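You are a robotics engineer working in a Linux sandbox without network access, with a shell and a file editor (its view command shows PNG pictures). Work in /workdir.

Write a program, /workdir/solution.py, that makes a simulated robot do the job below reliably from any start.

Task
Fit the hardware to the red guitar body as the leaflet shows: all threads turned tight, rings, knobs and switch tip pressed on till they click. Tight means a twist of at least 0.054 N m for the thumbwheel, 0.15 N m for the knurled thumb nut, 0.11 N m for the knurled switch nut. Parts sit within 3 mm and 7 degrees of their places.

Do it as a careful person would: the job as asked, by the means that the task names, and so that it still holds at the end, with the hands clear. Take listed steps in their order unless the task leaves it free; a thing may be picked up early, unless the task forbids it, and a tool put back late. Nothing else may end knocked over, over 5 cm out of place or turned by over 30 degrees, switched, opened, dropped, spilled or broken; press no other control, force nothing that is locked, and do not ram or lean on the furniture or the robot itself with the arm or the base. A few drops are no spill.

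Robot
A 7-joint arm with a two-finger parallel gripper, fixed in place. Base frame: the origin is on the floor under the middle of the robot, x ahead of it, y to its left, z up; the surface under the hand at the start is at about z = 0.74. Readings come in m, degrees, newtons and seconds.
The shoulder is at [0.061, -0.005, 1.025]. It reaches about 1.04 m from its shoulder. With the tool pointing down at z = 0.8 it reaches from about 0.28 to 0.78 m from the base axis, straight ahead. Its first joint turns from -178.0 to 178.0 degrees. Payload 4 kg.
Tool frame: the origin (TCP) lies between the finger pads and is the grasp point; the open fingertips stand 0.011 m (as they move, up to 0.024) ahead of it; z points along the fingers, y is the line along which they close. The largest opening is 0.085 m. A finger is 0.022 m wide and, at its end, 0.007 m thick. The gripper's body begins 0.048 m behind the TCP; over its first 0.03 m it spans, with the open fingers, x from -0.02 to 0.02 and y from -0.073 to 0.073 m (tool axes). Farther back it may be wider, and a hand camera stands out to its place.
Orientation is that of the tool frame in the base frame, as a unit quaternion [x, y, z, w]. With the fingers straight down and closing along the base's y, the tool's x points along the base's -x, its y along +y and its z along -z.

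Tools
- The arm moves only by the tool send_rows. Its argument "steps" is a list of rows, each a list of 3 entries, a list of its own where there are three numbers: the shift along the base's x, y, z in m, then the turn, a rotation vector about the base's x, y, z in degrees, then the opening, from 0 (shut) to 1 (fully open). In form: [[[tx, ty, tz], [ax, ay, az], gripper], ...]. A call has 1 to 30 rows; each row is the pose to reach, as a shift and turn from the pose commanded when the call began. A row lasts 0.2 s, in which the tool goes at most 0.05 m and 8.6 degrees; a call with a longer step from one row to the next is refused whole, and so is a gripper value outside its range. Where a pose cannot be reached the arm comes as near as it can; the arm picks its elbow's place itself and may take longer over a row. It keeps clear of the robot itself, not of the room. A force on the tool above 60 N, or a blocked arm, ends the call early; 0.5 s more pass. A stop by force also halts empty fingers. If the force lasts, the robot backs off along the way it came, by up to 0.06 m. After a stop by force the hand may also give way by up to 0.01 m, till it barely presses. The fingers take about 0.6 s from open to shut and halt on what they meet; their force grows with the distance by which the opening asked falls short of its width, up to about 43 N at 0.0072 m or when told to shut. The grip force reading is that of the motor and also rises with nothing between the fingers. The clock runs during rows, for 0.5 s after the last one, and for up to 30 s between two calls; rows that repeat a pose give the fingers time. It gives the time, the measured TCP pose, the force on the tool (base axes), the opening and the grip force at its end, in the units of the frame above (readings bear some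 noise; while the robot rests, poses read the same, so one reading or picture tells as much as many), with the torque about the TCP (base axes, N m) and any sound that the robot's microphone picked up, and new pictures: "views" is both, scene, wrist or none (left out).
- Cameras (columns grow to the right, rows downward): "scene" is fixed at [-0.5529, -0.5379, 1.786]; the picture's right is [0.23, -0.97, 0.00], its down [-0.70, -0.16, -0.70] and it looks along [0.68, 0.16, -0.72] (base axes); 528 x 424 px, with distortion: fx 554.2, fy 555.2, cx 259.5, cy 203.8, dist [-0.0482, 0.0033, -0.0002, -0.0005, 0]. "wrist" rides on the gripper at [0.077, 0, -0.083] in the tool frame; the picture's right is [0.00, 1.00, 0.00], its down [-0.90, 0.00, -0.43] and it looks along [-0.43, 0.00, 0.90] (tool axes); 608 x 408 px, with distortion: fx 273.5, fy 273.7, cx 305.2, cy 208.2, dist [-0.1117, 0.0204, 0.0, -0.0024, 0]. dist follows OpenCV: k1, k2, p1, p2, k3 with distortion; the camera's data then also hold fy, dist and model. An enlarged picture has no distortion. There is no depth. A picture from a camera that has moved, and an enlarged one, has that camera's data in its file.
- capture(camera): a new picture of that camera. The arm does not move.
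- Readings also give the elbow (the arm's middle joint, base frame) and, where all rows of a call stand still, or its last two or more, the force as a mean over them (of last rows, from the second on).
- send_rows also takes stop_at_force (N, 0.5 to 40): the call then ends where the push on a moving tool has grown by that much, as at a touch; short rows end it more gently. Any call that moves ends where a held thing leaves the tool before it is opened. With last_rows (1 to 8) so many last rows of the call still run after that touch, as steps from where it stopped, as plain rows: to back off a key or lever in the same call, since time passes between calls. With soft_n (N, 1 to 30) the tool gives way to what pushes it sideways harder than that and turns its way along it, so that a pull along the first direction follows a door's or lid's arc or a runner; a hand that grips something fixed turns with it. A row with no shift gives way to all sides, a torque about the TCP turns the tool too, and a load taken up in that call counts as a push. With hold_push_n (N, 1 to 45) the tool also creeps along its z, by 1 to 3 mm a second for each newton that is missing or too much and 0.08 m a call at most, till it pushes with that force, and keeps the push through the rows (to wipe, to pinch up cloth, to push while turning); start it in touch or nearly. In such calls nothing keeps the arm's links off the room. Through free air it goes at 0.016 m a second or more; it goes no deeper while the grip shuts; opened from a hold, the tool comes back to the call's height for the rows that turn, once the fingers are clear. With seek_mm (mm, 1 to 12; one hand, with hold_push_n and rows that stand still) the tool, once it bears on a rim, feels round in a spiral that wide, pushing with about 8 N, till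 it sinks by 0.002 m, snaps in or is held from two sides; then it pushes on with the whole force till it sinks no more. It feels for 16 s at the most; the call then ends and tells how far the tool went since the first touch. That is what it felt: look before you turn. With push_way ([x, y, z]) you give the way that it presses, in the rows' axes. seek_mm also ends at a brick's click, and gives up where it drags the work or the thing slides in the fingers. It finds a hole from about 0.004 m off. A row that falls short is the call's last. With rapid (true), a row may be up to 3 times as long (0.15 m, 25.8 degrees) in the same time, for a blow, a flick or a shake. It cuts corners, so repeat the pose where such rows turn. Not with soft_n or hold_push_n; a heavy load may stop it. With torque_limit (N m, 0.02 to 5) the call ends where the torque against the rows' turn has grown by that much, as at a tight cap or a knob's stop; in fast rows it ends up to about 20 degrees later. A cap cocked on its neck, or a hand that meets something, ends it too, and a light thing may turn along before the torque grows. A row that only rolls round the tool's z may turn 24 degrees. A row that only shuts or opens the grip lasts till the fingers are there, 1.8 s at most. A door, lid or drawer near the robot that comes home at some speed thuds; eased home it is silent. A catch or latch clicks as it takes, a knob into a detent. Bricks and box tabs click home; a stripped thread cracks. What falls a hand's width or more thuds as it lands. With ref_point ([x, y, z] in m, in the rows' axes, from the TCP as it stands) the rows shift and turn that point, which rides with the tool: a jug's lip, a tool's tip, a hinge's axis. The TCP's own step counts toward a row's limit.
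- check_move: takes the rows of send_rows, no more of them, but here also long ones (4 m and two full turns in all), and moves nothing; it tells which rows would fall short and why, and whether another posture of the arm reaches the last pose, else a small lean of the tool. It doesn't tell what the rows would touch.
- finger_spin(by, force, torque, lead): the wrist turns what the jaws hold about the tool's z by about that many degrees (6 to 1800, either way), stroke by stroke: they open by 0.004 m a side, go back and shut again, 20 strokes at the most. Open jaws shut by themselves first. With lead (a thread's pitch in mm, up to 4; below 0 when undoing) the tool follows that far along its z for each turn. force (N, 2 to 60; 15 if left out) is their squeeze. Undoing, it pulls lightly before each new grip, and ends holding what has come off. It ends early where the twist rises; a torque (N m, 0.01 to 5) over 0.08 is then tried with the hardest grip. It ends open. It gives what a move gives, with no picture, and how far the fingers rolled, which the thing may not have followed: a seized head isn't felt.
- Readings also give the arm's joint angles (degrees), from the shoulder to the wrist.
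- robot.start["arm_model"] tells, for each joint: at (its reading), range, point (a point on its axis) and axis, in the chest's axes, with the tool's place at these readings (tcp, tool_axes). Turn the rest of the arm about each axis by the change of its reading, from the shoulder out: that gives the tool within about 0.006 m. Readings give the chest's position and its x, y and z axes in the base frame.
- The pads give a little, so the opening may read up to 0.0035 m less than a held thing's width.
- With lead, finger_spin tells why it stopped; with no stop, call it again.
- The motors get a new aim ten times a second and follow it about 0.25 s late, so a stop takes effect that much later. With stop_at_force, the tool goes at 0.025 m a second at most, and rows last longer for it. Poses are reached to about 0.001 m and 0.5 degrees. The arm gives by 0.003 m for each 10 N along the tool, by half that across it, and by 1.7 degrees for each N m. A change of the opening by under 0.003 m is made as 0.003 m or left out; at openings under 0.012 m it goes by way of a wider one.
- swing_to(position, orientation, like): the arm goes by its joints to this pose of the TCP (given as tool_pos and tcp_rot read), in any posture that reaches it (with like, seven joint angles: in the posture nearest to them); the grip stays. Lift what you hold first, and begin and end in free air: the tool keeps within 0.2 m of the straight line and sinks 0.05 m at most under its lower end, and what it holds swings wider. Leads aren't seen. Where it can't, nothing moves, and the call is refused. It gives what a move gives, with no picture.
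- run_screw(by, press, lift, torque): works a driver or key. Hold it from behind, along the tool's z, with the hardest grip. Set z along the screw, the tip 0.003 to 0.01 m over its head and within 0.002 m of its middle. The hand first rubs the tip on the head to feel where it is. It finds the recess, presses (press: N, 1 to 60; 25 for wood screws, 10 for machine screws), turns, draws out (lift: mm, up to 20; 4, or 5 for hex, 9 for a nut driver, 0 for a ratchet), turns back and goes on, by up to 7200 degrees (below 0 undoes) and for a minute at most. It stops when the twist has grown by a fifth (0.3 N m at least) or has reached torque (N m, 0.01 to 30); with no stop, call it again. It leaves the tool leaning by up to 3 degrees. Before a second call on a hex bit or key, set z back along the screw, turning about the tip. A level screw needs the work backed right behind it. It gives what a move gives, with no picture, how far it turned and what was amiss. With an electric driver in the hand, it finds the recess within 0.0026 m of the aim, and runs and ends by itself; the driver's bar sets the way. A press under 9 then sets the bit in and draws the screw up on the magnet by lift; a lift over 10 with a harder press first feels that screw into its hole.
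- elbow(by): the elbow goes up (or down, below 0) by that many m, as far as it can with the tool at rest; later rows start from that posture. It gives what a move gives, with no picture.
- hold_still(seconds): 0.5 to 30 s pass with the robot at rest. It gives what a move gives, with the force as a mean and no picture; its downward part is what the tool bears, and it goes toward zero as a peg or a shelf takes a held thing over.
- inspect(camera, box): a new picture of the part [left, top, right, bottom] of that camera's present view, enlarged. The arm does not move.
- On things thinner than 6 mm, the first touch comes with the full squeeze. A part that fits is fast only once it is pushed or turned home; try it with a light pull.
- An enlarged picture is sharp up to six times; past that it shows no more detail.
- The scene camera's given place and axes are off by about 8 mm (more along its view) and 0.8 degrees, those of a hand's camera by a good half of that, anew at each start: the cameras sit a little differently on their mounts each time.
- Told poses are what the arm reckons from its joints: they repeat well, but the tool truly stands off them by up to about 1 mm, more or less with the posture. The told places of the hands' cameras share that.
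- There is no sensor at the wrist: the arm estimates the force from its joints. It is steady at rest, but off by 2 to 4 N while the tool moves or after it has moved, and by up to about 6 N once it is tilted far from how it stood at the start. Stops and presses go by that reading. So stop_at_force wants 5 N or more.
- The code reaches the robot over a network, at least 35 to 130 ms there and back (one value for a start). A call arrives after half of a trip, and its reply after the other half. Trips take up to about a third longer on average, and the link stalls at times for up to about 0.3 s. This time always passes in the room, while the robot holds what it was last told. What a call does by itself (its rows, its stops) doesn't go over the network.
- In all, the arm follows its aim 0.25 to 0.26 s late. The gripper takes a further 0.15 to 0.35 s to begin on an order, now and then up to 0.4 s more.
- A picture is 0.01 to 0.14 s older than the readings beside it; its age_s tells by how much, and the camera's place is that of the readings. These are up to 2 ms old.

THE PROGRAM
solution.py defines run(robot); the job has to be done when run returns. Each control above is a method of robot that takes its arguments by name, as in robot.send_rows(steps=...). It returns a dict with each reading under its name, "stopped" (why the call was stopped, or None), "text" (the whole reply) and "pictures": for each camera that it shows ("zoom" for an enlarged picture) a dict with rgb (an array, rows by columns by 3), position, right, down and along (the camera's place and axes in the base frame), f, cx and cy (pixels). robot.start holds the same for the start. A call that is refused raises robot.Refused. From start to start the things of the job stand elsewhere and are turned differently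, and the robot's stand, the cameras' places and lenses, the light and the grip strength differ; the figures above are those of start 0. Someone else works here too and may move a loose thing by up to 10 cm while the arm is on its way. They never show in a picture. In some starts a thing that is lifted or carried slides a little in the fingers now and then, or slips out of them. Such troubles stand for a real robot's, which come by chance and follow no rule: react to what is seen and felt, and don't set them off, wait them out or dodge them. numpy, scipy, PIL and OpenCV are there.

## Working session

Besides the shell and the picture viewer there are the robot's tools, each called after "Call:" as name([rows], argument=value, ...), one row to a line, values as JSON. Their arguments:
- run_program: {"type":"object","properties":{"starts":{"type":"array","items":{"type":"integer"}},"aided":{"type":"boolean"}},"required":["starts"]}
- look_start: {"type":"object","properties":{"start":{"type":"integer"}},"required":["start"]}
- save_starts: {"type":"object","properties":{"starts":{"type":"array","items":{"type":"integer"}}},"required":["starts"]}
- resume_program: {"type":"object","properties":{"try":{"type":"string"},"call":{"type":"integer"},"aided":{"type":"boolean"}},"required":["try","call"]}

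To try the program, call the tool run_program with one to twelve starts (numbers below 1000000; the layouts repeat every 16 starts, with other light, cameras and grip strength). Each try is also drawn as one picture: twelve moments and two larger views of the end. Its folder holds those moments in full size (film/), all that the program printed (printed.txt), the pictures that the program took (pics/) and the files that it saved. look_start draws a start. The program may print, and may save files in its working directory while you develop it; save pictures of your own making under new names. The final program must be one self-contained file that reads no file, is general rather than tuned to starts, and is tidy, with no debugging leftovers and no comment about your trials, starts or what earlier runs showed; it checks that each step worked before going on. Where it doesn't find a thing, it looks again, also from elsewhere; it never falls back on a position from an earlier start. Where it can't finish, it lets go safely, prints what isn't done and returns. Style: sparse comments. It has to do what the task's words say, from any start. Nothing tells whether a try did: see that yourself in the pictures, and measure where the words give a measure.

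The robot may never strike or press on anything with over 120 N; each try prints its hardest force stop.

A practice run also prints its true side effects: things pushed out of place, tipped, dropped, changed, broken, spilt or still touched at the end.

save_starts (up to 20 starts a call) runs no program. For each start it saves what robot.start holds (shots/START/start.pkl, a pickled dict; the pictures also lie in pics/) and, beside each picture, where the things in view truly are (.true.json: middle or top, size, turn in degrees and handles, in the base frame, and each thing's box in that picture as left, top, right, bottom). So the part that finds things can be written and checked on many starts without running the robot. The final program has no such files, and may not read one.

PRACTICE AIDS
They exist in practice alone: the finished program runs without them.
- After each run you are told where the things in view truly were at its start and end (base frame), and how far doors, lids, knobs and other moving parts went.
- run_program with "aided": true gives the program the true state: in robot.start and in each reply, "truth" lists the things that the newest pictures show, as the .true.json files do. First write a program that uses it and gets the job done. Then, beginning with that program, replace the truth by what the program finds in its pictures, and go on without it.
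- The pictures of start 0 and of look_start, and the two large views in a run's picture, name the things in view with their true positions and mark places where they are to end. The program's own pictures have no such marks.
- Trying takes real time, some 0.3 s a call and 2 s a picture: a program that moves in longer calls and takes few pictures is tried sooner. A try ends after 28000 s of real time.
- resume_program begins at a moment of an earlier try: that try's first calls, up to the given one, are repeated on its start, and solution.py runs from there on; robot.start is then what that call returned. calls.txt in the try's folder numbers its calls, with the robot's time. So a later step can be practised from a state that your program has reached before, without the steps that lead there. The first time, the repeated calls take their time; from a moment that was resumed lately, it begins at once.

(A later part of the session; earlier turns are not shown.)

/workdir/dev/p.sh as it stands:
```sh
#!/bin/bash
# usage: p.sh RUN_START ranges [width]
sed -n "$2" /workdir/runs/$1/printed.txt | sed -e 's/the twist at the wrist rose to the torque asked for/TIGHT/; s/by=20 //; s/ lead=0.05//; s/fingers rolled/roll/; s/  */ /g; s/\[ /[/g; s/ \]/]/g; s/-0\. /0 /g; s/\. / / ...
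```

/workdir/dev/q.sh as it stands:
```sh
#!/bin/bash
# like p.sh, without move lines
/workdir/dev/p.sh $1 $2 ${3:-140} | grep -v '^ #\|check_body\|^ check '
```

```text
                                                                                                                                                                                                                                                                                                                                                                                                                                                                                                                                                                                                                                                                                                                                                                                                                                                                                                                                                                                                                                                                                                                                                                                                                                                                                                                                                                                                                                                                                                                                                                                                                                                                                                                                                                                                                                                                                                                                                                                                                                                                                                                                                                                                                                                                                                                    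                                                                                                                                                                                                                                                                     
FITTED 20

start 43: the program ran to its end; ended at 1822 s after 853 calls; force stops 0; side effects: none; picture: runs/034_start43/film.png
truly, at the start (base frame, m): pickup pad middle [0.149, -0.51, 0.744], turned -38.0 degrees; silver pickup middle [0.068, -0.56, 0.751], turned -118.0 degrees; pickup pad middle [0.454, -0.107, 0.744], turned -136.0 degrees; black pickup middle [0.505, -0.011, 0.751], turned -16.0 degrees; guitar bridge middle [0.531, -0.186, 0.747], turned -143.0 degrees; tailpiece middle [0.699, -0.237, 0.747], turned -67.0 degrees; switch washer middle [0.164, -0.613, 0.749], turned -135.0 degrees; pickguard middle [0.257, -0.676, 0.749], turned -138.0 degrees; pickup ring middle [0.195, -0.598, 0.744], turned 94.0 degrees; pickup ring middle [0.612, -0.032, 0.744], turned 83.0 degrees; thumbwheel middle [0.572, -0.105, 0.751], turned -135.0 degrees; knurled thumb nut middle [0.589, -0.238, 0.745], turned 94.0 degrees; thumbwheel middle [0.625, -0.083, 0.744], turned -136.0 degrees; knurled thumb nut middle [0.335, -0.127, 0.745], turned -163.0 degrees; gold knob middle [-0.037, -0.551, 0.747], turned -47.0 degrees; gold knob middle [0.683, -0.138, 0.747], turned -17.0 degrees
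truly, at the end (base frame, m): silver pickup middle [0.325, -0.416, 0.785], turned -135.0 degrees; black pickup middle [0.388, -0.352, 0.785], turned -135.0 degrees; guitar bridge middle [0.419, -0.321, 0.801], turned -135.0 degrees; tailpiece middle [0.45, -0.289, 0.795], turned -135.0 degrees; switch washer middle [0.331, -0.54, 0.787], turned -157.0 degrees; pickguard middle [0.269, -0.367, 0.794], turned -134.0 degrees; pickup ring middle [0.388, -0.352, 0.79], turned 45.0 degrees; pickup ring middle [0.325, -0.416, 0.79], turned 45.0 degrees; thumbwheel middle [0.445, -0.347, 0.792], turned -156.0 degrees; knurled thumb nut middle [0.421, -0.261, 0.801], turned 33.0 degrees; thumbwheel middle [0.393, -0.295, 0.792], turned -116.0 degrees; knurled thumb nut middle [0.479, -0.318, 0.801], turned 163.0 degrees; gold knob middle [0.316, -0.294, 0.795], turned 5.0 degrees; gold knob middle [0.335, -0.245, 0.795], turned -42.0 degrees; black knob middle [0.421, -0.199, 0.795], turned 21.0 degrees; black knob middle [0.37, -0.209, 0.795], turned -11.0 degrees
                                                                                                                                                                                                                                                                                                                                                                                                                                                                                                                                                                                                                                                                                                                                                                                                                                                                                                                                                                                                                                                                                                                                                                                                                                                                                                                                                                          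                                                                                                                                                                                                                                                                                                                                                                                                                                                                                                                                                                                                                                                                                                                                                                                                                                                                                                                                                                                                                                                                                                                                                                                                               
FITTED 20

start 45: the program ran to its end; ended at 1804 s after 815 calls; force stops 0; side effects: none; picture: runs/034_start45/film.png
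truly, at the start (base frame, m): pickup pad middle [0.123, -0.481, 0.744], turned -154.0 degrees; silver pickup middle [0.071, -0.559, 0.751], turned -19.0 degrees; pickup pad middle [0.509, -0.1, 0.744], turned -132.0 degrees; black pickup middle [0.636, 0.003, 0.751], turned -154.0 degrees; guitar bridge middle [0.628, -0.16, 0.747], turned 57.0 degrees; tailpiece middle [0.704, -0.249, 0.747], turned -160.0 degrees; switch washer middle [0.205, -0.646, 0.746], turned -143.0 degrees; pickguard middle [0.314, -0.657, 0.749], turned -130.0 degrees; pickup ring middle [0.19, -0.53, 0.743], turned -41.0 degrees; pickup ring middle [0.762, -0.148, 0.743], turned 111.0 degrees; thumbwheel middle [0.643, -0.105, 0.751], turned -135.0 degrees; knurled thumb nut middle [0.572, -0.039, 0.745], turned -26.0 degrees; thumbwheel middle [0.678, -0.07, 0.751], turned -135.0 degrees; knurled thumb nut middle [0.611, -0.074, 0.745], turned 121.0 degrees; gold knob middle [0.482, -0.771, 0.747], turned 72.0 degrees; gold knob middle [0.839, -0.171, 0.747], turned 102.0 degrees
truly, at the end (base frame, m): silver pickup middle [0.393, -0.417, 0.785], turned 45.0 degrees; pickup pad middle [0.393, -0.418, 0.77], turned -135.0 degrees; black pickup middle [0.457, -0.353, 0.785], turned -134.0 degrees; guitar bridge middle [0.487, -0.321, 0.801], turned 46.0 degrees; tailpiece middle [0.518, -0.29, 0.795], turned -134.0 degrees; switch washer middle [0.401, -0.541, 0.787], turned -42.0 degrees; pickguard middle [0.337, -0.368, 0.794], turned -134.0 degrees; pickup ring middle [0.393, -0.417, 0.79], turned 45.0 degrees; pickup ring middle [0.457, -0.353, 0.791], turned 46.0 degrees; thumbwheel middle [0.514, -0.347, 0.792], turned -157.0 degrees; knurled thumb nut middle [0.548, -0.319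, 0.801], turned -60.0 degrees; thumbwheel middle [0.461, -0.295, 0.792], turned -164.0 degrees; knurled thumb nut middle [0.489, -0.261, 0.801], turned 66.0 degrees; gold knob middle [0.384, -0.295, 0.795], turned -43.0 degrees; gold knob middle [0.403, -0.246, 0.795], turned 80.0 degrees; black knob middle [0.489, -0.2, 0.795], turned -4.0 degrees
                                                                                                                                                                                                                                                                                                                                                                                                                                                                                                                                                                                                                                                                                                                                                                                                                                                                                                                                                                                                                                                                                                                                                                                                                                                                                                                                                                                                                                                                                                                                                                                                                                                                                                                                                                                                                                                                                                                                                                                                                                                                                                                                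                                                                                                                                                                                                                                                                                                                                                                                                                                                         
FITTED 20

start 47: the program ran to its end; ended at 1821 s after 790 calls; force stops 0; side effects: none; picture: runs/034_start47/film.png
truly, at the start (base frame, m): pickup pad middle [-0.015, -0.597, 0.744], turned -159.0 degrees; silver pickup middle [-0.071, -0.688, 0.751], turned -143.0 degrees; pickup pad middle [0.332, -0.188, 0.744], turned -135.0 degrees; black pickup middle [0.457, -0.076, 0.751], turned 47.0 degrees; guitar bridge middle [0.545, -0.328, 0.747], turned -143.0 degrees; tailpiece middle [0.617, -0.442, 0.747], turned -56.0 degrees; switch washer middle [0.033, -0.729, 0.749], turned -135.0 degrees; pickguard middle [0.145, -0.779, 0.749], turned -135.0 degrees; pickup ring middle [0.096, -0.707, 0.743], turned -133.0 degrees; pickup ring middle [0.435, -0.268, 0.743], turned -130.0 degrees; thumbwheel middle [0.466, -0.211, 0.751], turned -135.0 degrees; knurled thumb nut middle [0.41, -0.148, 0.745], turned 60.0 degrees; thumbwheel middle [0.516, -0.188, 0.744], turned -139.0 degrees; knurled thumb nut middle [0.537, -0.137, 0.745], turned -90.0 degrees; gold knob middle [-0.138, -0.608, 0.747], turned 79.0 degrees; gold knob middle [0.551, -0.247, 0.747], turned 144.0 degrees
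truly, at the end (base frame, m): silver pickup middle [0.218, -0.52, 0.785], turned -136.0 degrees; black pickup middle [0.283, -0.457, 0.785], turned 44.0 degrees; guitar bridge middle [0.314, -0.426, 0.801], turned -136.0 degrees; tailpiece middle [0.346, -0.395, 0.795], turned -136.0 degrees; switch washer middle [0.222, -0.644, 0.787], turned -122.0 degrees; pickguard middle [0.165, -0.469, 0.794], turned -136.0 degrees; pickup ring middle [0.284, -0.457, 0.79], turned -136.0 degrees; pickup ring middle [0.219, -0.52, 0.79], turned -136.0 degrees; thumbwheel middle [0.341, -0.453, 0.792], turned -156.0 degrees; knurled thumb nut middle [0.375, -0.425, 0.801], turned 17.0 degrees; thumbwheel middle [0.289, -0.4, 0.792], turned -172.0 degrees; knurled thumb nut middle [0.318, -0.366, 0.801], turned -147.0 degrees; gold knob middle [0.212, -0.398, 0.795], turned 119.0 degrees; gold knob middle [0.232, -0.349, 0.795], turned 107.0 degrees; black knob middle [0.269, -0.314, 0.795], turned 108.0 degrees; black knob middle [0.32, -0.305, 0.795], turned -134.0 degrees
                                                                                                                                                                                                                                                                                                                                                                                                                                                                                                                                                                                                                                                                                                                                                                                                                                                                                                                                                                                                                                                                                                                                                                                                                                                                                                                                                                     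                                                                                                                                                                                                                                                                                                                                                                                                                                                                                                                                                                                                                                                                                                                                                                                                                                                                                                                                                                                                                                                                                                                                                                                                                    
FITTED 20
```

```bash
cd /workdir; ls runs/034_start38 | head -50; cat dev/sum.sh; dev/sum.sh 034 | cut -c1-220 | head -120
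```

```text
calls.txt
film
film.png
log.pkl
pics
printed.txt
solution.py
state_1066.pkl
state_1090.pkl
state_1166.pkl
state_1185.pkl
state_1204.pkl
state_1224.pkl
state_1250.pkl
state_1268.pkl
state_1300.pkl
state_1340.pkl
state_1361.pkl
state_1395.pkl
state_1415.pkl
state_1434.pkl
state_176.pkl
state_201.pkl
state_26.pkl
state_805.pkl
state_861.pkl
state_96.pkl
state_966.pkl
#!/bin/bash
# usage: sum.sh RUNPREFIX  -> setbacks per start
for d in /workdir/runs/$1*; do echo "--- $(basename $d) $(grep -c '^== done' $d/printed.txt) done, $(grep '^== ' $d/printed.txt | tail -1 | sed 's/.*t=//') s"
awk '/^=====/{job=$2" "$3" "$4} /^Setback|Error|Defeat:/{print NR": ["job"] "$0} /MISSING/{sub(/.*MISSING/,""); if($0!=" []")print "MISSING"$0}' $d/printed.txt | cut -c1-140 | sed 's/Setback: //' | head -${2:-14}; done
--- 034_start34 20 done, 1868 s
--- 034_start35 20 done, 1915 s
224: [ring (-45, 0)] the ring did not click.
228: [ring (-45, 0)] the ring is not in its place.
--- 034_start36 20 done, 1790 s
--- 034_start37 20 done, 1806 s
--- 034_start38 20 done, 2991 s
MISSING ['thumbwheel']
41: [thumbwheel (-89, -37)] the thumbwheel is not where it was.
155: [tailpiece (-133, 0)] the tailpiece cannot be taken upright.
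233: [tailpiece (-133, 0)] the tailpiece cannot be taken upright.
315: [tailpiece (-133, 0)] the tailpiece cannot be taken upright.
392: [tailpiece (-133, 0)] the tailpiece cannot be taken upright.
492: [pad (45, 0)] the pad was not gripped.
--- 034_start39 20 done, 1757 s
--- 034_start40 20 done, 1927 s
79: [switch nut (129,] the arm was held up on its way (stopped in row 19: the held thing left the tool; the commanded pose is now t
--- 034_start41 20 done, 1747 s
--- 034_start42 20 done, 1843 s
254: [pickguard (48.8, -73.3)] the pickguard was not gripped.
--- 034_start43 20 done, 1815 s
303: [black knob (-134,] the arm was held up on its way (stopped in row 9: the held thing left the tool; the commanded pose is now 
--- 034_start45 20 done, 1797 s
--- 034_start47 20 done, 1813 s
```

View /workdir/runs/034_start38/film.png

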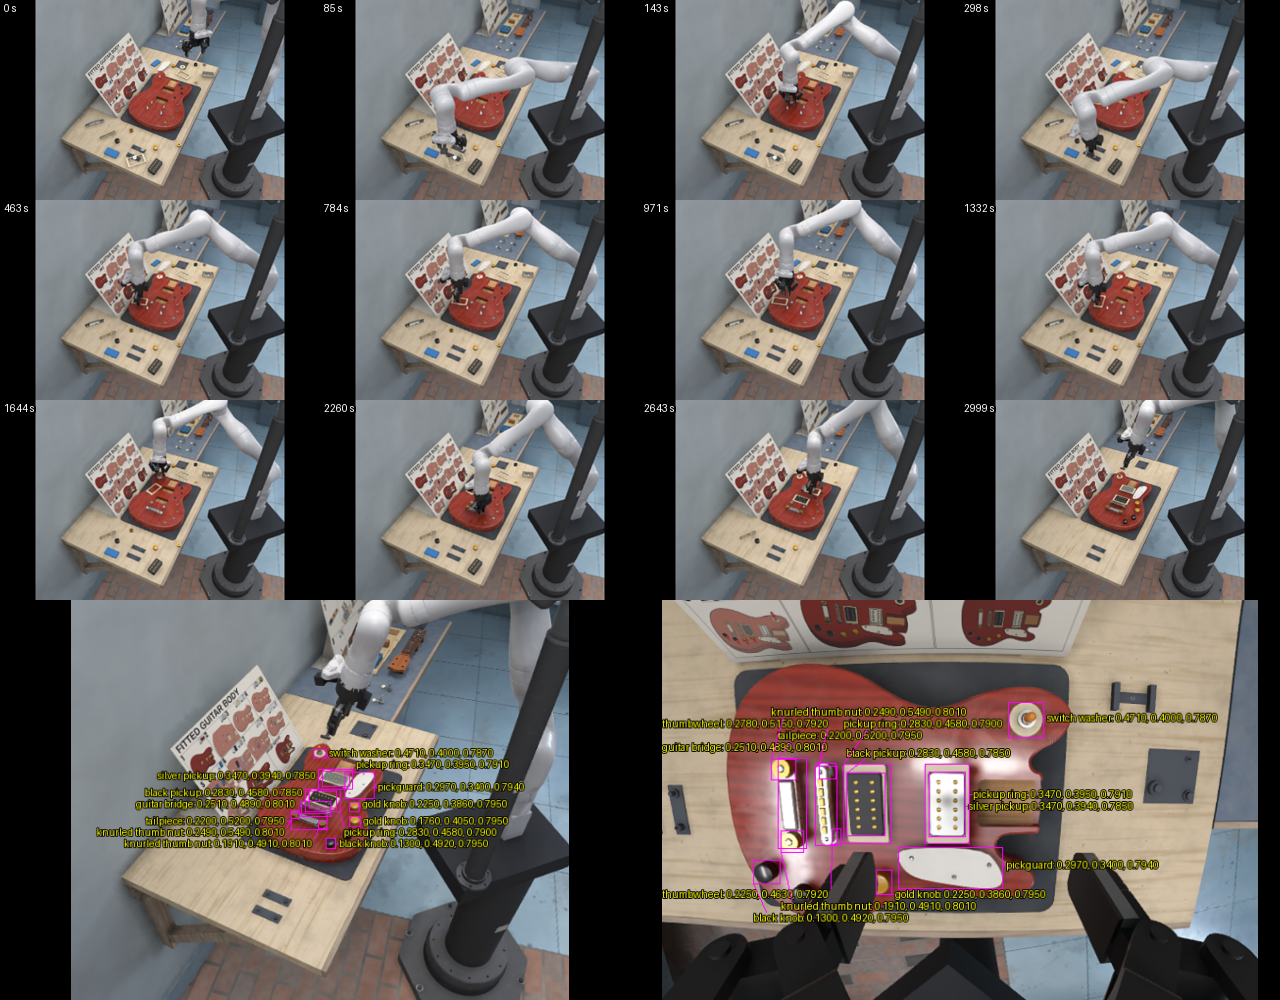

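```bash
cd /workdir && dev/q.sh 034_start38 30,175p | cut -c1-190
```

```text
 [96] hindrance ring
 [99] watch [-413.6 -41.3 1.1] rot[0.1 0.2 -134] sup 0.94
 [102] watch [-413.5 -41.2 1.1] rot[0.3 0.2 -134] sup 0.92
 [103] approach ring final=False risk=0.0 cost=8.1 tilt=0 width=48 open=59 held=[24 0 21.8]
 [108] grasp w=48.0 g=54
 [112] set_aside [-105 103 0] rot[0 0 15]
 [115] watch FAILED sup [0.17, 0.32]
 [115] hindrance FAILED sup [0.17, 0.32]
Setback: the thumbwheel is not where it was.
 suspect n=20 top=1.19 score=0.92 at [-400 -25.2 4.4] z.up=1.00
 [133] hunt [-400.2 -25.3 0] found [('thumbwheel', '[-399.9 -25.2 1.9] rot[3.3 0 -178.3]', 0.92)]
 [133] scan [-404.5 -29.4 0] found [('thumbwheel', '[-399.9 -25.2 1.9] rot[3.3 0 -178.3]', 0.92)]
 [133] hindrance None
 [136] watch [-400 -25.3 1.9] rot[0 0 0.9] sup 0.82
 [137] approach thumbwheel final=True risk=0.3 cost=0.8 tilt=0 width=18 open=29 held=[0 0 24.1]
 [141] grasp w=16.8 g=33
 [143] check_hold shift [0 0.2 0] rot [0 0 -0.2] sup [0.96, 0.96, 0.96] w=16.8
 [144] sight_body [0 0.2] sup 0.93 0.93
 [148] insert foot [0.2 0 2.6] rot[0.1 0.2 0.2]
 [175] tighten True calls 25
 [176] sits True [0.2 -0.1 0.2] rot[-0.6 -0.1 0.3] sup 0.88
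== done at call 176 t=411
===== switch washer (129, 92)
 [179] watch [321.4 14.8 8.5] rot[0 0 4] sup 0.99
 [182] watch [321.3 15.3 7.9] rot[-0.3 0 178] sup 0.97
 [182] hindrance None
 [185] watch [321.3 15 8] rot[-0.2 0.2 110.6] sup 0.97
 [186] approach switch washer final=True risk=0.0 cost=0.0 tilt=0 width=36 open=47 held=[0 0 18.5]
 [191] grasp w=33.2 g=43
 [193] check_hold shift [-0.1 0.2 -0] rot [0 0 -0.1] sup [0.96, 0.96, 0.96] w=33.2
 [194] sight_body [0 0] sup 0.84 0.84
 [198] insert foot [-0.2 0.5 5.1] rot[0.2 -0.2 -0.4]
 [201] sits True [-0.1 -0.1 0.4] rot[0.1 0.1 0.1] sup 0.84
== done at call 201 t=451
===== tailpiece (-133, 0)
 [201] hindrance ring
 [204] watch [-105.3 102.9 46.3] rot[0.1 0 14.7] sup 0.93
 [205] approach ring final=True risk=0.0 cost=0.1 tilt=0 width=48 open=59 held=[0 0 22.3]
 [209] grasp w=48.0 g=54
 [213] set_aside [-105 103 0] rot[0 0 -165]
 [213] hindrance ring
 [216] watch [-105.2 103.3 46.3] rot[0.2 0 15.3] sup 0.94
 [217] approach ring final=True risk=0.0 cost=0.1 tilt=0 width=48 open=59 held=[0 0 22.3]
 [222] grasp w=48.0 g=44
 [226] set_aside [-105 103 0] rot[0 0 -165]
 [226] hindrance ring
 [229] watch [-104.8 103.7 46.2] rot[0.1 0.2 -165.1] sup 0.95
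 [232] watch [-104.6 103.7 46.1] rot[0.1 0 -165.1] sup 0.93
 [235] watch [-104.7 103.5 46.2] rot[0 0.1 -165.1] sup 0.98
 [236] approach ring final=False risk=0.0 cost=7.8 tilt=15 width=48 open=59 held=[6.4 0 23.6]
 [240] grasp w=48.0 g=54
 [244] set_aside [-105 103 0] rot[0 0 15]
 [244] hindrance ring
 [247] watch [-104.6 103 46.4] rot[0 0.1 -165.1] sup 0.97
 [250] watch [-104.7 103 46.3] rot[0 0.2 -165.1] sup 0.94
 [251] approach ring final=False risk=0.0 cost=8.0 tilt=0 width=48 open=59 held=[24 0 21.8]
 [256] grasp w=48.0 g=54
 [260] set_aside [-105 103 0] rot[0 0 15]
 [260] hindrance ring
 [263] watch [-105.1 103.3 46.3] rot[0.1 0.2 -165.2] sup 0.97
 [264] approach ring final=False risk=0.0 cost=8.0 tilt=0 width=48 open=59 held=[-24 0 21.8]
 [268] grasp w=48.0 g=44
 [272] set_aside [-105 103 0] rot[0 0 -165]
 [272] hindrance ring
 [275] watch [-104.8 102.6 46.5] rot[0 0.1 -165.4] sup 0.98
 [276] approach ring final=False risk=0.0 cost=8.1 tilt=20 width=48 open=59 held=[-8.2 0 23.5]
 [280] grasp w=48.0 g=54
 [284] set_aside [-105 103 0] rot[0 0 15]
 [284] hindrance ring
 [287] watch [-104.8 103.5 46.2] rot[0.1 0 15.1] sup 0.98
 [290] watch [-104.9 103.5 46.3] rot[0 0.2 -164.9] sup 0.92
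 [291] approach ring final=True risk=0.0 cost=0.1 tilt=0 width=48 open=59 held=[0 0 22.3]
 [296] grasp w=48.0 g=54
 [300] set_aside [-105 103 0] rot[0 0 -165]
 [300] hindrance ring
 [303] watch [-104.9 102.9 46.3] rot[0.1 0 15.2] sup 0.98
 [304] approach ring final=False risk=0.0 cost=8.8 tilt=15 width=48 open=59 held=[29.4 0 16.9]
 [308] grasp w=48.0 g=44
 [312] set_aside [-105 103 0] rot[0 0 15]
 [312] hindrance ring
 [315] watch [-105.2 103.5 46.4] rot[0 0 15.2] sup 0.97
 [316] approach ring final=False risk=0.0 cost=9.0 tilt=20 width=48 open=59 held=[-30.5 0 14.8]
 [320] grasp w=48.0 g=54
 [325] set_aside [-105 103 0] rot[0 0 -165]
 [325] hindrance ring
 [328] watch [-104.5 102.7 46.5] rot[0 0 -165.2] sup 0.98
 [329] approach ring final=False risk=0.0 cost=9.0 tilt=20 width=48 open=59 held=[14.6 0 31.2]
 [333] grasp w=48.0 g=54
 [338] set_aside [-105 103 0] rot[0 0 15]
Setback: the tailpiece cannot be taken upright.
 [343] hindrance ring
 [346] watch [-105 103.2 45.9] rot[0.1 0.2 -165.2] sup 0.98
 [347] approach ring final=False risk=0.0 cost=9.3 tilt=0 width=8 open=19 held=[0 -39.7 24.9]
 [351] grasp w=8.4 g=55
 [355] set_aside [-105 103 0] rot[0 0 105]
 [355] hindrance ring
 [358] watch [-105.7 102.8 46.3] rot[0.1 0.1 104.9] sup 0.98
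 [359] approach ring final=True risk=0.0 cost=0.7 tilt=0 width=48 open=59 held=[0 0 22.3]
 [364] grasp w=48.0 g=54
 [368] set_aside [-105 103 0] rot[0 0 15]
 [368] hindrance ring
 [371] watch [-104.7 103.1 46.2] rot[0.1 0 14.9] sup 0.97
 [372] approach ring final=False risk=0.0 cost=9.4 tilt=0 width=8 open=19 held=[0 39.7 24.9]
```

```bash
cd /workdir && cat src/70_grips.py
```

```text
# ---------------------------------------------------------------- grips

class Hold:
    """Two opposite faces to pinch (mm): their distance, top, and how far down the pads should and must reach.

    From a final hold the part can be fitted, with the fingers up to slant degrees off its axis.
    """

    def __init__(self, width, top, bite, least, way=None, at=(0, 0), final=True, slant=0):
        self.width, self.top, self.bite, self.least = np.multiply([width, top, bite, least], MM)
        self.way, self.at, self.final, self.slant = way, np.r_[at, 0] * MM, final, slant


def spread_along(width, top, bite, least, *offsets):
    return [Hold(width, top, bite, least, 0, (0, y), final=False) for y in (0, *offsets, *np.negative(offsets))]


HOLDS = {
    WHEEL: [Hold(18, 5, 5.5, 2.8)],
    THUMB_NUT: [Hold(21, 10, 7.5, 4)],
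    SWITCH_NUT: [Hold(19, 6.5, 5.5, 3.5)],
    WASHER: [Hold(36, 2, 6, 1.4, slant=40)],
    KNOB: [Hold(25, 13, 10.5, 6)],
    TIP: [Hold(9.2, 13.6, 10, 7)],
    PAD: [Hold(37.5, 8, 6, 5, 0), Hold(69.5, 8, 6.5, 5, 90, final=False)] + spread_along(37.5, 8, 7, 5, 18),
    PICKUP: [Hold(38, 21.5, 8.2, 7, 0), Hold(70, 21.5, 16, 8, 90, final=False)] + spread_along(38, 21.5, 16, 8, 15),
    RING: [Hold(48, 7, 5.5, 4.5, 0)] + spread_along(48, 7, 6, 3, 24)
    + [Hold(8.3, 7, 6, 3, 90, (0, y), final=False) for y in (-39.7, 39.7)],
    TAILPIECE: [Hold(18.4, 14.5, 12.5, 10, 0), Hold(58.2, 14.5, 6, 5, 90, final=False)]
    + spread_along(18.4, 14.5, 13, 9, 16),
    BRIDGE: [Hold(12, 10, 8, 5, 0)] + spread_along(12, 10, 9, 5, 20, 34),
    GUARD: [Hold(45.5, 2.5, 6, 1.8, 80, (22, -0.8), slant=40), Hold(45.5, 2.5, 6, 1.8, 85, (0, 2), final=False),
            Hold(41, 2.5, 6, 1.8, 85, (-20, 4), final=False)],
}
TUMBLED_HOLDS = {
    (TIP, 1): [Hold(9.2, 9, 8.5, 7, 90, (1, 0), slant=38), Hold(9.2, 9, 8.5, 7, 90, (-1, 0), final=False),
               Hold(17, 9, 8.5, 7, 0, final=False)],
    (TAILPIECE, 1): spread_along(14.5, 18.4, 13, 6, 16) + [Hold(58.2, 18.4, 14, 6, 90, (6, 0), final=False)]
    + [Hold(7.8, 18.4, 14, 9, 0, (-3.4, y), final=False) for y in (-43, 43)],
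    (TAILPIECE, 2): spread_along(18.4, 14.5, 9, 5, 16, 30, 43),
    (BRIDGE, 1): spread_along(12, 11.9, 10, 5, 18, 36),
    (BRIDGE, 2): spread_along(12, 12.8, 9.5, 5, 18, 36),
}
LEANS = (0, 10, 20, 30, 38, 46, 54, 60, 64, -15, -30)
Grip = namedtuple("Grip", "tool held width opening bite risk cost final")


def holds_of(part):
    kind, lies = part.kind, posture(part.pose)
    if (kind, lies) in TUMBLED_HOLDS:
        return TUMBLED_HOLDS[kind, lies]
    if lies == 0:
        return HOLDS[kind]
    width, length, height = kind.width / MM, kind.length / MM, kind.height / MM
    if lies == 2:
        return [Hold(length, height, height - 1.5, height / 2, 90 if kind.period else None, final=False)]
    x = np.clip(12 - height / 2, 1, height / 2 + 3)
    return [Hold(length, width, min(width - 1.5, width / 2 + 10), width / 2 + 2.5, 90, (at, 0), final=False)
            for at in (x, -x)]


def toppling(kind, held, lying):
    """The tool's pose from which a part too long for the jaws, if held by its +y end, falls into a posture."""
    for turn in (0, 180) if kind in (TAILPIECE, BRIDGE) else ():
        tool = kind.tipped(lying) @ inverse(held @ about(2, turn))
        if tool[2, 2] < -0.42 and carried(tool, 0.018 * UP)[1] > kind.length / 2 - 0.011:
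            return tool


def regrips(kind, held, width):
    """How often a part so held must be laid down and taken again, a quarter turn each time."""
    points = np.vstack(hand_points(round(width, 3)))
    for count, lying in enumerate(kind.preferred):
        tool = lying @ inverse(held)
        if tool[2, 2] < -0.42 and carried(tool, points)[:, 2].min() > -0.0045:
            return count + 1
        if toppling(kind, held, lying) is not None:
            return count + 1.2
    return 3


def pinch(base, hold, yaw, lean, roll=0, slide=0.0):
    """The tool pose that puts the pads' lowest corners as far down the hold as they should go."""
    T = pointing((0, 0, 0), yaw, lean)
    slope = np.tan(np.radians(abs(lean) + 0.01))
    side = np.copysign(1, lean)
    corner = carried(T, [-0.011 * side, 0, fingertip(hold.width)])
    back = side * min(0.011 * np.cos(np.radians(lean)), 0.0015 * (1 / slope - slope))
    ahead = about(2, yaw)[:3, 0]
    T[:3, 3] = -corner - (back + slide) * ahead
    return base @ frame(hold.at + UP * (hold.top - hold.bite), rotation(ahead * np.radians(roll))) @ T


def stances(hold, outward, awkward):
    """Yaws and leans of the tool for a hold, with the skew, roll and slide that make a grip awkward."""
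    if hold.way is None:
        yaws, skews, rolls = outward + np.arange(-150, 151, 5 if awkward else 10), [0], [0, 11, -11]
    else:
        yaws, skews, rolls = (hold.way + 90, hold.way - 90), [0, 13, -13, 25, -25, 35, -35], [0, 11, -11, 22, -22, 33, -33]
    if not awkward:
        return product(yaws, LEANS, [0], [0], [0])
    rolls = rolls if hold.top > hold.width / 3 else [0]
    return [*product(yaws, LEANS, skews, rolls, [0]), *product(yaws, (0, 10), skews, rolls, (-0.007, 0.007))]


def grips(part, relief, hand, awkward=False):
    """The ways to take hold of a part where it lies, the best first; awkward ones only if there are no others."""
    kind, down = part.kind, about(0, 180)
    base = part.pose @ inverse(kind.postures[posture(part.pose)])
    outward = hand.bearing(part.middle)
    found = []
    for hold in holds_of(part):
        for yaw, lean, skew, roll, slide in stances(hold, outward - heading(base[:3, 0]), awkward):
            span = hold.width / np.cos(np.radians(skew)) + 0.022 * np.tan(np.radians(abs(skew)))
            span += hold.top * np.sin(np.radians(abs(roll)))
            tool = pinch(base, hold, yaw + skew, lean, roll, slide)
            if (span > FULL_OPENING - 0.005 or tilt_of(tool) > 65 or abs(tool[2, 1]) > (0.55 if awkward else 0.3)
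                    or not hand.joints(lifted(tool, 0.01))):
                continue
            for gap, margin, penalty in ((0.011, 3, 0), (0.008, 2, 1), (0.005, 1, 3)):
                opening = min(span + gap, FULL_OPENING)
                rise = max(0.0, relief.intrusion(tool, (hold.width, opening), margin) + 0.0004)
                bite = hold.bite - rise
                if bite >= hold.least and relief.gap(tool, opening) > (4 * margin - 2) * MM:
                    risk = penalty + 3 * awkward + 4 * (rise / max(hold.bite - hold.least, 0.002)) ** 2
                    # Upright pads ride up on an edge that they barely reach; their corners catch it.
                    ideal = abs(abs(lean) - 25) / 4 if bite < 0.0028 else tilt_of(tool) / 20
                    cost = (risk + ideal + rise / hold.bite + 8 * abs(tool[2, 1]) + (abs(skew) + abs(roll) / 2) / 6
                            + 40 * np.linalg.norm(hold.at) + 200 * abs(slide)
                            + abs(wrapped(heading(tool[:3, 0]) - outward)) / 120)
                    held = inverse(lifted(pinch(base, hold, yaw, lean, 0, slide), rise)) @ part.pose
                    held = down @ kind.plain(down @ held)
                    final = hold.final and not (skew or roll) and -held[2, 2] > np.cos(np.radians(hold.slant + 0.5))
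                    cost += 0 if final else 7 * regrips(kind, held, hold.width)
                    found.append(Grip(lifted(tool, rise), held, hold.width, opening, bite, risk, cost, final))
                    break
    if found or awkward:
        return sorted(found, key=lambda grip: grip.cost)
    return grips(part, relief, hand, awkward=True)


def drags(part, relief, floor, hand):
    """Tool poses with the shut fingertips on a part, and shifts that slide it toward open ground, the best first."""
    kind, points = part.kind, carried(part.pose, part.kind.inside)

    def overlap(shift):
        return np.sum(relief.heights(points + shift, 0) - points[:, 2] > 0.002)

    def crowding(shift):
        uneven = [np.abs(relief.heights(points + shift, margin) - floor).clip(0, 0.01).mean() for margin in (0, 7, 15, 25)]
        return np.dot(uneven, (3, 1, 1, 1))
    lengths = [0.011] if posture(part.pose) == 1 and not kind.period else [0.011, 0.022, 0.036]
    shifts = [np.r_[way, 0] for length in lengths for way in circle(2 * length, n=18)]
    shifts = [shift for shift in shifts if max(overlap(shift * s) for s in np.linspace(0.1, 1, 10)) <= overlap(0)]
    top = part.middle + UP * (kind.postures[posture(part.pose)] @ kind.middle)[2, 3]
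    dx, dy = np.add((6.5, 3), kind.width / MM / 4)
    tools = [pinch(level(top, hand.bearing(top) + yaw), Hold(0, 0, 0, 0, at=at), 0, lean) for lean, at, yaw in product(
        (0, 12, -12, 25, -25), product((0, dx, -dx), (0, dy, -dy)), sorted(range(-150, 151, 15), key=abs))]

    def free(T):
        return hand.joints(lifted(T, 0.01)) and relief.intrusion(T, [0]) < -0.001 and relief.gap(T, 0) > 0.008
    tools = [tool for tool in tools if free(tool)]
    for shift in sorted(shifts, key=crowding):
        for tool in tools:
            if all(free(frame(shift * s) @ tool) for s in (1, 0.67, 0.33)):
                yield tool, shift
                break
```

```bash
cd /workdir && cat src/50_room.py && grep -n "PATCHES" -A3 src/35_kinds.py src/30_shapes.py src/45_find.py | head -30; grep -n "class Part" -A32 src/*.py
```

```text
# ---------------------------------------------------------------- free room

def filled(corners, n=7):
    """Points on the surface of a box given by its eight corners."""
    w = np.c_[np.linspace(1, 0, n), np.linspace(0, 1, n)]
    points = np.einsum("ia,jb,kc,abcd->ijkd", w, w, w, corners.reshape(2, 2, 2, 3))
    shell = np.ones((n, n, n), bool)
    shell[1:-1, 1:-1, 1:-1] = False
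    return points[shell]


HAND_BODY = np.vstack([filled(box(*limits) * MM) for limits in [
    ((-36, 36), (-45, 45), (-170, -85)), ((-42, 42), (-42, 42), (-330, -170)),
    ((38, 100), (-16, 16), (-127, -83)), ((38, 82), (-48, 48), (-167, -146)), ((-57, -34), (-20, 20), (-123, -83))]])


@lru_cache(None)
def hand_points(*openings):
    """Points on the fingers' ends, and on the rest of the hand, in the tool frame."""
    pieces = [[filled(piece) for piece in finger_boxes(opening)] for opening in openings]
    return np.vstack([p for each in pieces for p in each[:6]]), np.vstack(pieces[-1][6:] + [HAND_BODY])


LEAFLET_FOOT, LEAFLET_LEAN, LEAFLET_HEIGHT, WALL = 0.173, np.radians(30), 0.27, 0.382


class Relief:
    """The heights of all that stands on the table, on a millimetre grid."""
    CORNER = np.array([-650, -400])

    def __init__(self, table, leaflet, body, fitted, loose=()):
        self.table, self.body, self.back, self.leaflet = table, body, inverse(table), leaflet
        self.z = np.full((900, 1300), TABLE_Z - 0.01, np.float32)
        for surface in (TABLE, MAT):
            self.stand(carried(table, along(*surface, 3)[0]))
        self.stand(carried(table, box(leaflet, (LEAFLET_FOOT - 0.006, WALL), (0, 0.02))))
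        outline = self.cells(carried(body, along(BODY_OUTLINE, 0, 3)[0]))
        cv2.fillPoly(self.z, [outline], body[2, 3])
        cv2.polylines(self.z, [outline], True, body[2, 3], 2)
        for rim, z in [NECK_POCKET] + [(rim, -CAVITY_DEPTH) for rim, _ in RIMS.values()]:
            cv2.fillPoly(self.z, [self.cells(carried(body, along(rim, 0, 1)[0]))], body[2, 3] + z * MM)
        for solid in BODY_FEATURES.solids:
            self.stand(carried(body, solid.corners))
        for part in [*fitted, *loose]:
            pose = lifted(part.pose, 0.0025 * (part in loose and part.kind not in RESTS))
            hole = carried(pose, RING.shape.marks[0][0]) if part.kind is RING else None
            for solid in part.kind.shape.solids:
                self.stand(carried(pose, solid.corners), hole)
        self.grown = {}

    def cells(self, points):
        return np.round(carried(self.back, points)[..., :2] / MM - self.CORNER).astype(np.int32)

    def stand(self, corners, hole=None):
        mask = cv2.fillConvexPoly(np.zeros(self.z.shape, np.uint8), cv2.convexHull(self.cells(corners)), 1)
        if hole is not None:
            cv2.fillConvexPoly(mask, cv2.convexHull(self.cells(hole)), 0)
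        np.maximum(self.z, np.float32(corners[:, 2].max()), out=self.z, where=mask > 0)

    def heights(self, points, margin):
        """The greatest height within margin (mm) of each point."""
        if margin not in self.grown:
            kernel = cv2.getStructuringElement(cv2.MORPH_ELLIPSE if margin < 10 else cv2.MORPH_RECT,
                                               (2 * margin + 1,) * 2)
            self.grown[margin] = cv2.dilate(self.z, kernel)
        cells = np.clip(self.cells(points), 0, np.array(self.z.shape[::-1]) - 1)
        return self.grown[margin][cells[..., 1], cells[..., 0]]

    def depth(self, points, margin):
        return (self.heights(points, margin) - points[:, 2]).max()

    def intrusion(self, tool, openings, margin=1):
        """By how much the tool would have to rise to be clear."""
        ends, others = hand_points(*(round(opening, 3) for opening in openings))
        return max(self.depth(carried(tool, ends), margin), self.depth(carried(tool, others), 2 * margin + 1) + 0.003)

    def gap(self, tool, opening, load=np.zeros((0, 3))):
        """How far the hand and its load keep from the leaflet and the wall behind it."""
        points = np.vstack(hand_points(round(opening, 3)) + (load,))
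        x, y, z = carried(self.back @ tool, points).T
        before = (LEAFLET_FOOT - y) * np.cos(LEAFLET_LEAN) + z * np.sin(LEAFLET_LEAN)
        board = np.max([self.leaflet[0] - x, x - self.leaflet[1], before, -before - 0.04, z - LEAFLET_HEIGHT], axis=0)
        return min(board.min(), WALL - y.max())


def leaflet_sides(views, table):
    """Where the leaflet's stand ends to the left and right, along the body."""
    sides = []
    for xs in (np.arange(-0.3, -0.16, MM), np.arange(0.27, 0.13, -MM)):
        field = mosaic_edges(views, carried(table, grid(xs, np.arange(0.19, 0.31, MM))))
        lines = np.flatnonzero(np.percentile(ndimage.maximum_filter1d(field.real, 3), 25, axis=0) > 0.6)
        sides.append(xs[lines[0] if len(lines) else 0])
    return sides
src/30_shapes.py:85:FREE_PATCHES = [(-183, 5), (15, 76), (-105, 103)]
src/30_shapes.py:86:TABLE_PATCHES = [*product(range(-415, -270, 28), range(-145, 210, 32)), *product(range(240, 381, 28), range(-145, 60, 32))]
src/30_shapes.py-87-RIMS = {at: (rounded(39.3, 71.3, 3, *at), 0) for at in CAVITIES}
src/30_shapes.py-88-CAVITY_RIMS = Shape([], RIMS.values(), step=2.5)
src/30_shapes.py-89-CAVITY_WALLS = Shape([Solid(rounded(*block, 0.1, x + dx, dy), -CAVITY_DEPTH, 0, step=10) for x, _ in CAVITIES
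src/45_find.py:5:class Part:
src/45_find.py-6-    """A thing of some kind, where it was last seen."""
src/45_find.py-7-
src/45_find.py-8-    def __init__(self, kind, pose, views=(), likeness=1.0):
src/45_find.py-9-        self.kind, self.pose, self.views, self.misses, self.hinders = kind, pose, [], 0, False
src/45_find.py-10-        if views:
src/45_find.py-11-            self.score = (likeness + support(views, kind.shape, pose)) / 2
src/45_find.py-12-            self.colour = colour_of(views, kind, pose)
src/45_find.py-13-
src/45_find.py-14-    @property
src/45_find.py-15-    def middle(self):
src/45_find.py-16-        return carried(self.pose, UP * self.kind.height / 2)
src/45_find.py-17-
src/45_find.py-18-    @property
src/45_find.py-19-    def on_body(self):
src/45_find.py-20-        return self.middle[2] > TABLE_Z + 0.025
src/45_find.py-21-
src/45_find.py-22-    def gap_to(self, other):
src/45_find.py-23-        """The distance between the two parts' outlines as seen from above."""
src/45_find.py-24-        a, b = (carried(part.pose, part.kind.corners)[:, :2] for part in (self, other))
src/45_find.py-25-        hull = cv2.convexHull(np.float32((a[:, None] - b).reshape(-1, 2) / MM))
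src/45_find.py-26-        return -cv2.pointPolygonTest(hull, (0, 0), True) * MM
src/45_find.py-27-
src/45_find.py-28-    def clashes(self, other):
src/45_find.py-29-        """Whether the two sightings cannot both be true."""
src/45_find.py-30-        kinds = {self.kind, other.kind}
src/45_find.py-31-        if len(kinds) > 1 and (kinds & set(RESTS) or RING in kinds and not kinds & {PAD, PICKUP}):
src/45_find.py-32-            return False
src/45_find.py-33-        small, large = sorted((self, other), key=lambda part: part.kind.radius)
src/45_find.py-34-        outline = carried(large.pose, large.kind.corners)[:, :2] / MM
src/45_find.py-35-        inside = cv2.pointPolygonTest(cv2.convexHull(np.float32(outline)), tuple(small.middle[:2] / MM), True)
src/45_find.py-36-        return inside > -0.2 * small.kind.width / MM
src/45_find.py-37-
```

```bash
cd /workdir && dev/q.sh 034_start38 '385,410p' | cut -c1-190; echo; sed -n '212,250p' runs/034_start35/printed.txt | cut -c1-200
```

```text
 [757] watch [-315 269.3 0.7] rot[0 0 -133.1] sup 0.92
 [760] watch [-315.1 269.3 0.6] rot[-0.1 0.1 46.9] sup 0.94
 [761] approach tailpiece final=False risk=5.0 cost=16.9 tilt=32 width=18 open=29 held=[-25.1 0 19.6]
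 [765] grasp w=19.2 g=44
 [770] set_aside [-105 103 0] rot[0 0 -135]
Setback: the tailpiece cannot be taken upright.
 [786] take_stock []
 [786] hindrance None
 [790] watch [-105.7 103.7 46.6] rot[0.1 -0.1 -134.6] sup 0.85
 [791] approach tailpiece final=True risk=0.0 cost=0.2 tilt=0 width=18 open=29 held=[0 0 25.8]
 [795] grasp w=18.8 g=47
 [797] check_hold shift [0.2 0.1 0] rot [0 0 0.2] sup [0.85, 0.83, 0.85] w=18.8
 [798] sight_body [-0.1 0] sup 0.91 0.91
 [802] insert foot [0.6 0.1 0.6] rot[-0.1 0 -0.1]
 [805] sits True [0.8 0 0.5] rot[0 -0.3 -0.1] sup 0.67
== done at call 805 t=1592
===== switch nut (129, 92)
 [805] hindrance None
 [809] watch [407.7 -108.5 0.4] rot[0 0 24.5] sup 0.93
 [810] approach switch nut final=True risk=0.0 cost=0.0 tilt=0 width=19 open=30 held=[0 0 24.8]

 [589] sight_body [ 1. -0.] sup 0.83 0.81
   #593 send stop_a=7 p[-44.4   0.4  24.3] F[ 1.2 -0.8  4.8] w48.0 j=44,2  
 [594] insert foot [0.4 0.4 1.7] rot[-0.   0.1 -0.2]
   #595 send stop_a=25 p[-44.6   0.7  24.3] F[1.1 0.  3.5] w48.0 j=43,2 row 15: touch 
   #596 send stop_a=38 p[-45.    0.6  24. ] F[-5.3  6.7 36.2] w48.0 j=43,2  
   #598 send hold_p=45 p[-44.9   2.1  21.6] F[-5.6  8.9 46.7] w48.0 j=43,2  
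 [602] sits True [-0.1  0.8  1.9] rot[ 0.3  0.1 -0.2] sup 0.99
   #606 send stop_a=7 p[-43.7   0.   30.7] F[1.  1.5 1.8] w40.6 j=44,3 row 22: touch 
   #607 send stop_a=25 p[-43.5   0.2  30.7] F[ 1.5 -2.   2.6] w40.6 j=44,3 row 16: touch 
   #608 send stop_a=38 p[-42.4   0.7  29. ] F[-7.4  6.4 33.7] w42.2 j=44,4  
   #610 send hold_p=45 p[-41.9   1.3  28.7] F[-10.6   9.3  44.9] w42.2 j=44,4  
   #612 send  p[-45.6  -0.7  47.7] F[ 1.4 -0.6 -2.4] w38.7 j=47,3 row 4: the held thing left the tool 
Setback: the ring did not click.
loc 0.88  [617] check_body [0. 0. 0.] rot[0. 0. 0.] seen [(0.88, '[-0.2  0.4  0.5] rot[-0.1  0.2 -0.2]')]
loc 0.86  [621] check_body [0. 0. 0.] rot[0. 0. 0.] seen [(0.86, '[-0.2  0.5  0.6] rot[-0.1  0.2 -0.2]')]
 [627] sits False [-0.1 -0.9 -0.5] rot[-0.  -0.1 -0.2] sup 0.45
Setback: the ring is not in its place.
loc 0.89  [632] check_body [0. 0. 0.] rot[0. 0. 0.] seen [(0.89, '[-0.1  0.2  0.2] rot[-0.1  0.2 -0.2]')]
 [636] scan [-45.9  -0.1   0. ] found []
 [640] scan [-45.9  -0.1  70. ] found []
 [645] scan [-45.9  -0.1 -70. ] found []
   suspect n=18 top=1.07 score=0.94 at [-48.9  -0.8  55.1] z.up=0.97
 [654] hunt [-45.9  -0.1   0. ] found [('ring', '[-48.1  -0.7  51.7] rot[  20.4    0.2 -178.7]', 0.94)]
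 [654] hindrance None
 [657] watch [-47.9  -0.6  51.8] rot[  20.5   -0.1 -178.7] sup 0.99
 [658] approach ring final=True risk=0.1 cost=2.7 tilt=13 width=48 open=59 held=[ 0.  -0.1 22.7]
   #660 send stop_a=8 p[-50.3  -1.4  27.7] F[ 2.8 -0.7  3.2] w59.2 j=43,-8  
 [662] grasp w=48.0 g=57
 [664] check_hold shift [-0.1  0.9 -0. ] rot [0.  0.  0.1] sup [0.96, 0.94, 0.69] w=48.0
 [665] sight_body [1.2 0.1] sup 0.84 0.85
   #669 send stop_a=7 p[-45.    0.3  24.4] F[-0.4  1.2  5.2] w48.0 j=44,8  
 [670] insert foot [ 0.2 -0.5  1.6] rot[0.2 0.4 0. ]
   #671 send stop_a=25 p[-45.    0.3  24.4] F[1.  1.6 1.5] w48.0 j=44,8 row 15: touch 
   #672 send stop_a=38 p[-44.9   0.7  24. ] F[-5.2  9.2 35.2] w48.0 j=44,8  
   #674 send hold_p=45 p[-44.7   1.   21.8] F[-4.7 12.7 45.4] w48.0 j=43,8  {'heard': 'snap'}
 [678] sits True [ 0.2 -0.3  0.6] rot[-0.2 -0.2 -0.1] sup 0.97
== done at call 678 t=1526
===== ring (45, 0)
 [678] hindrance None
```

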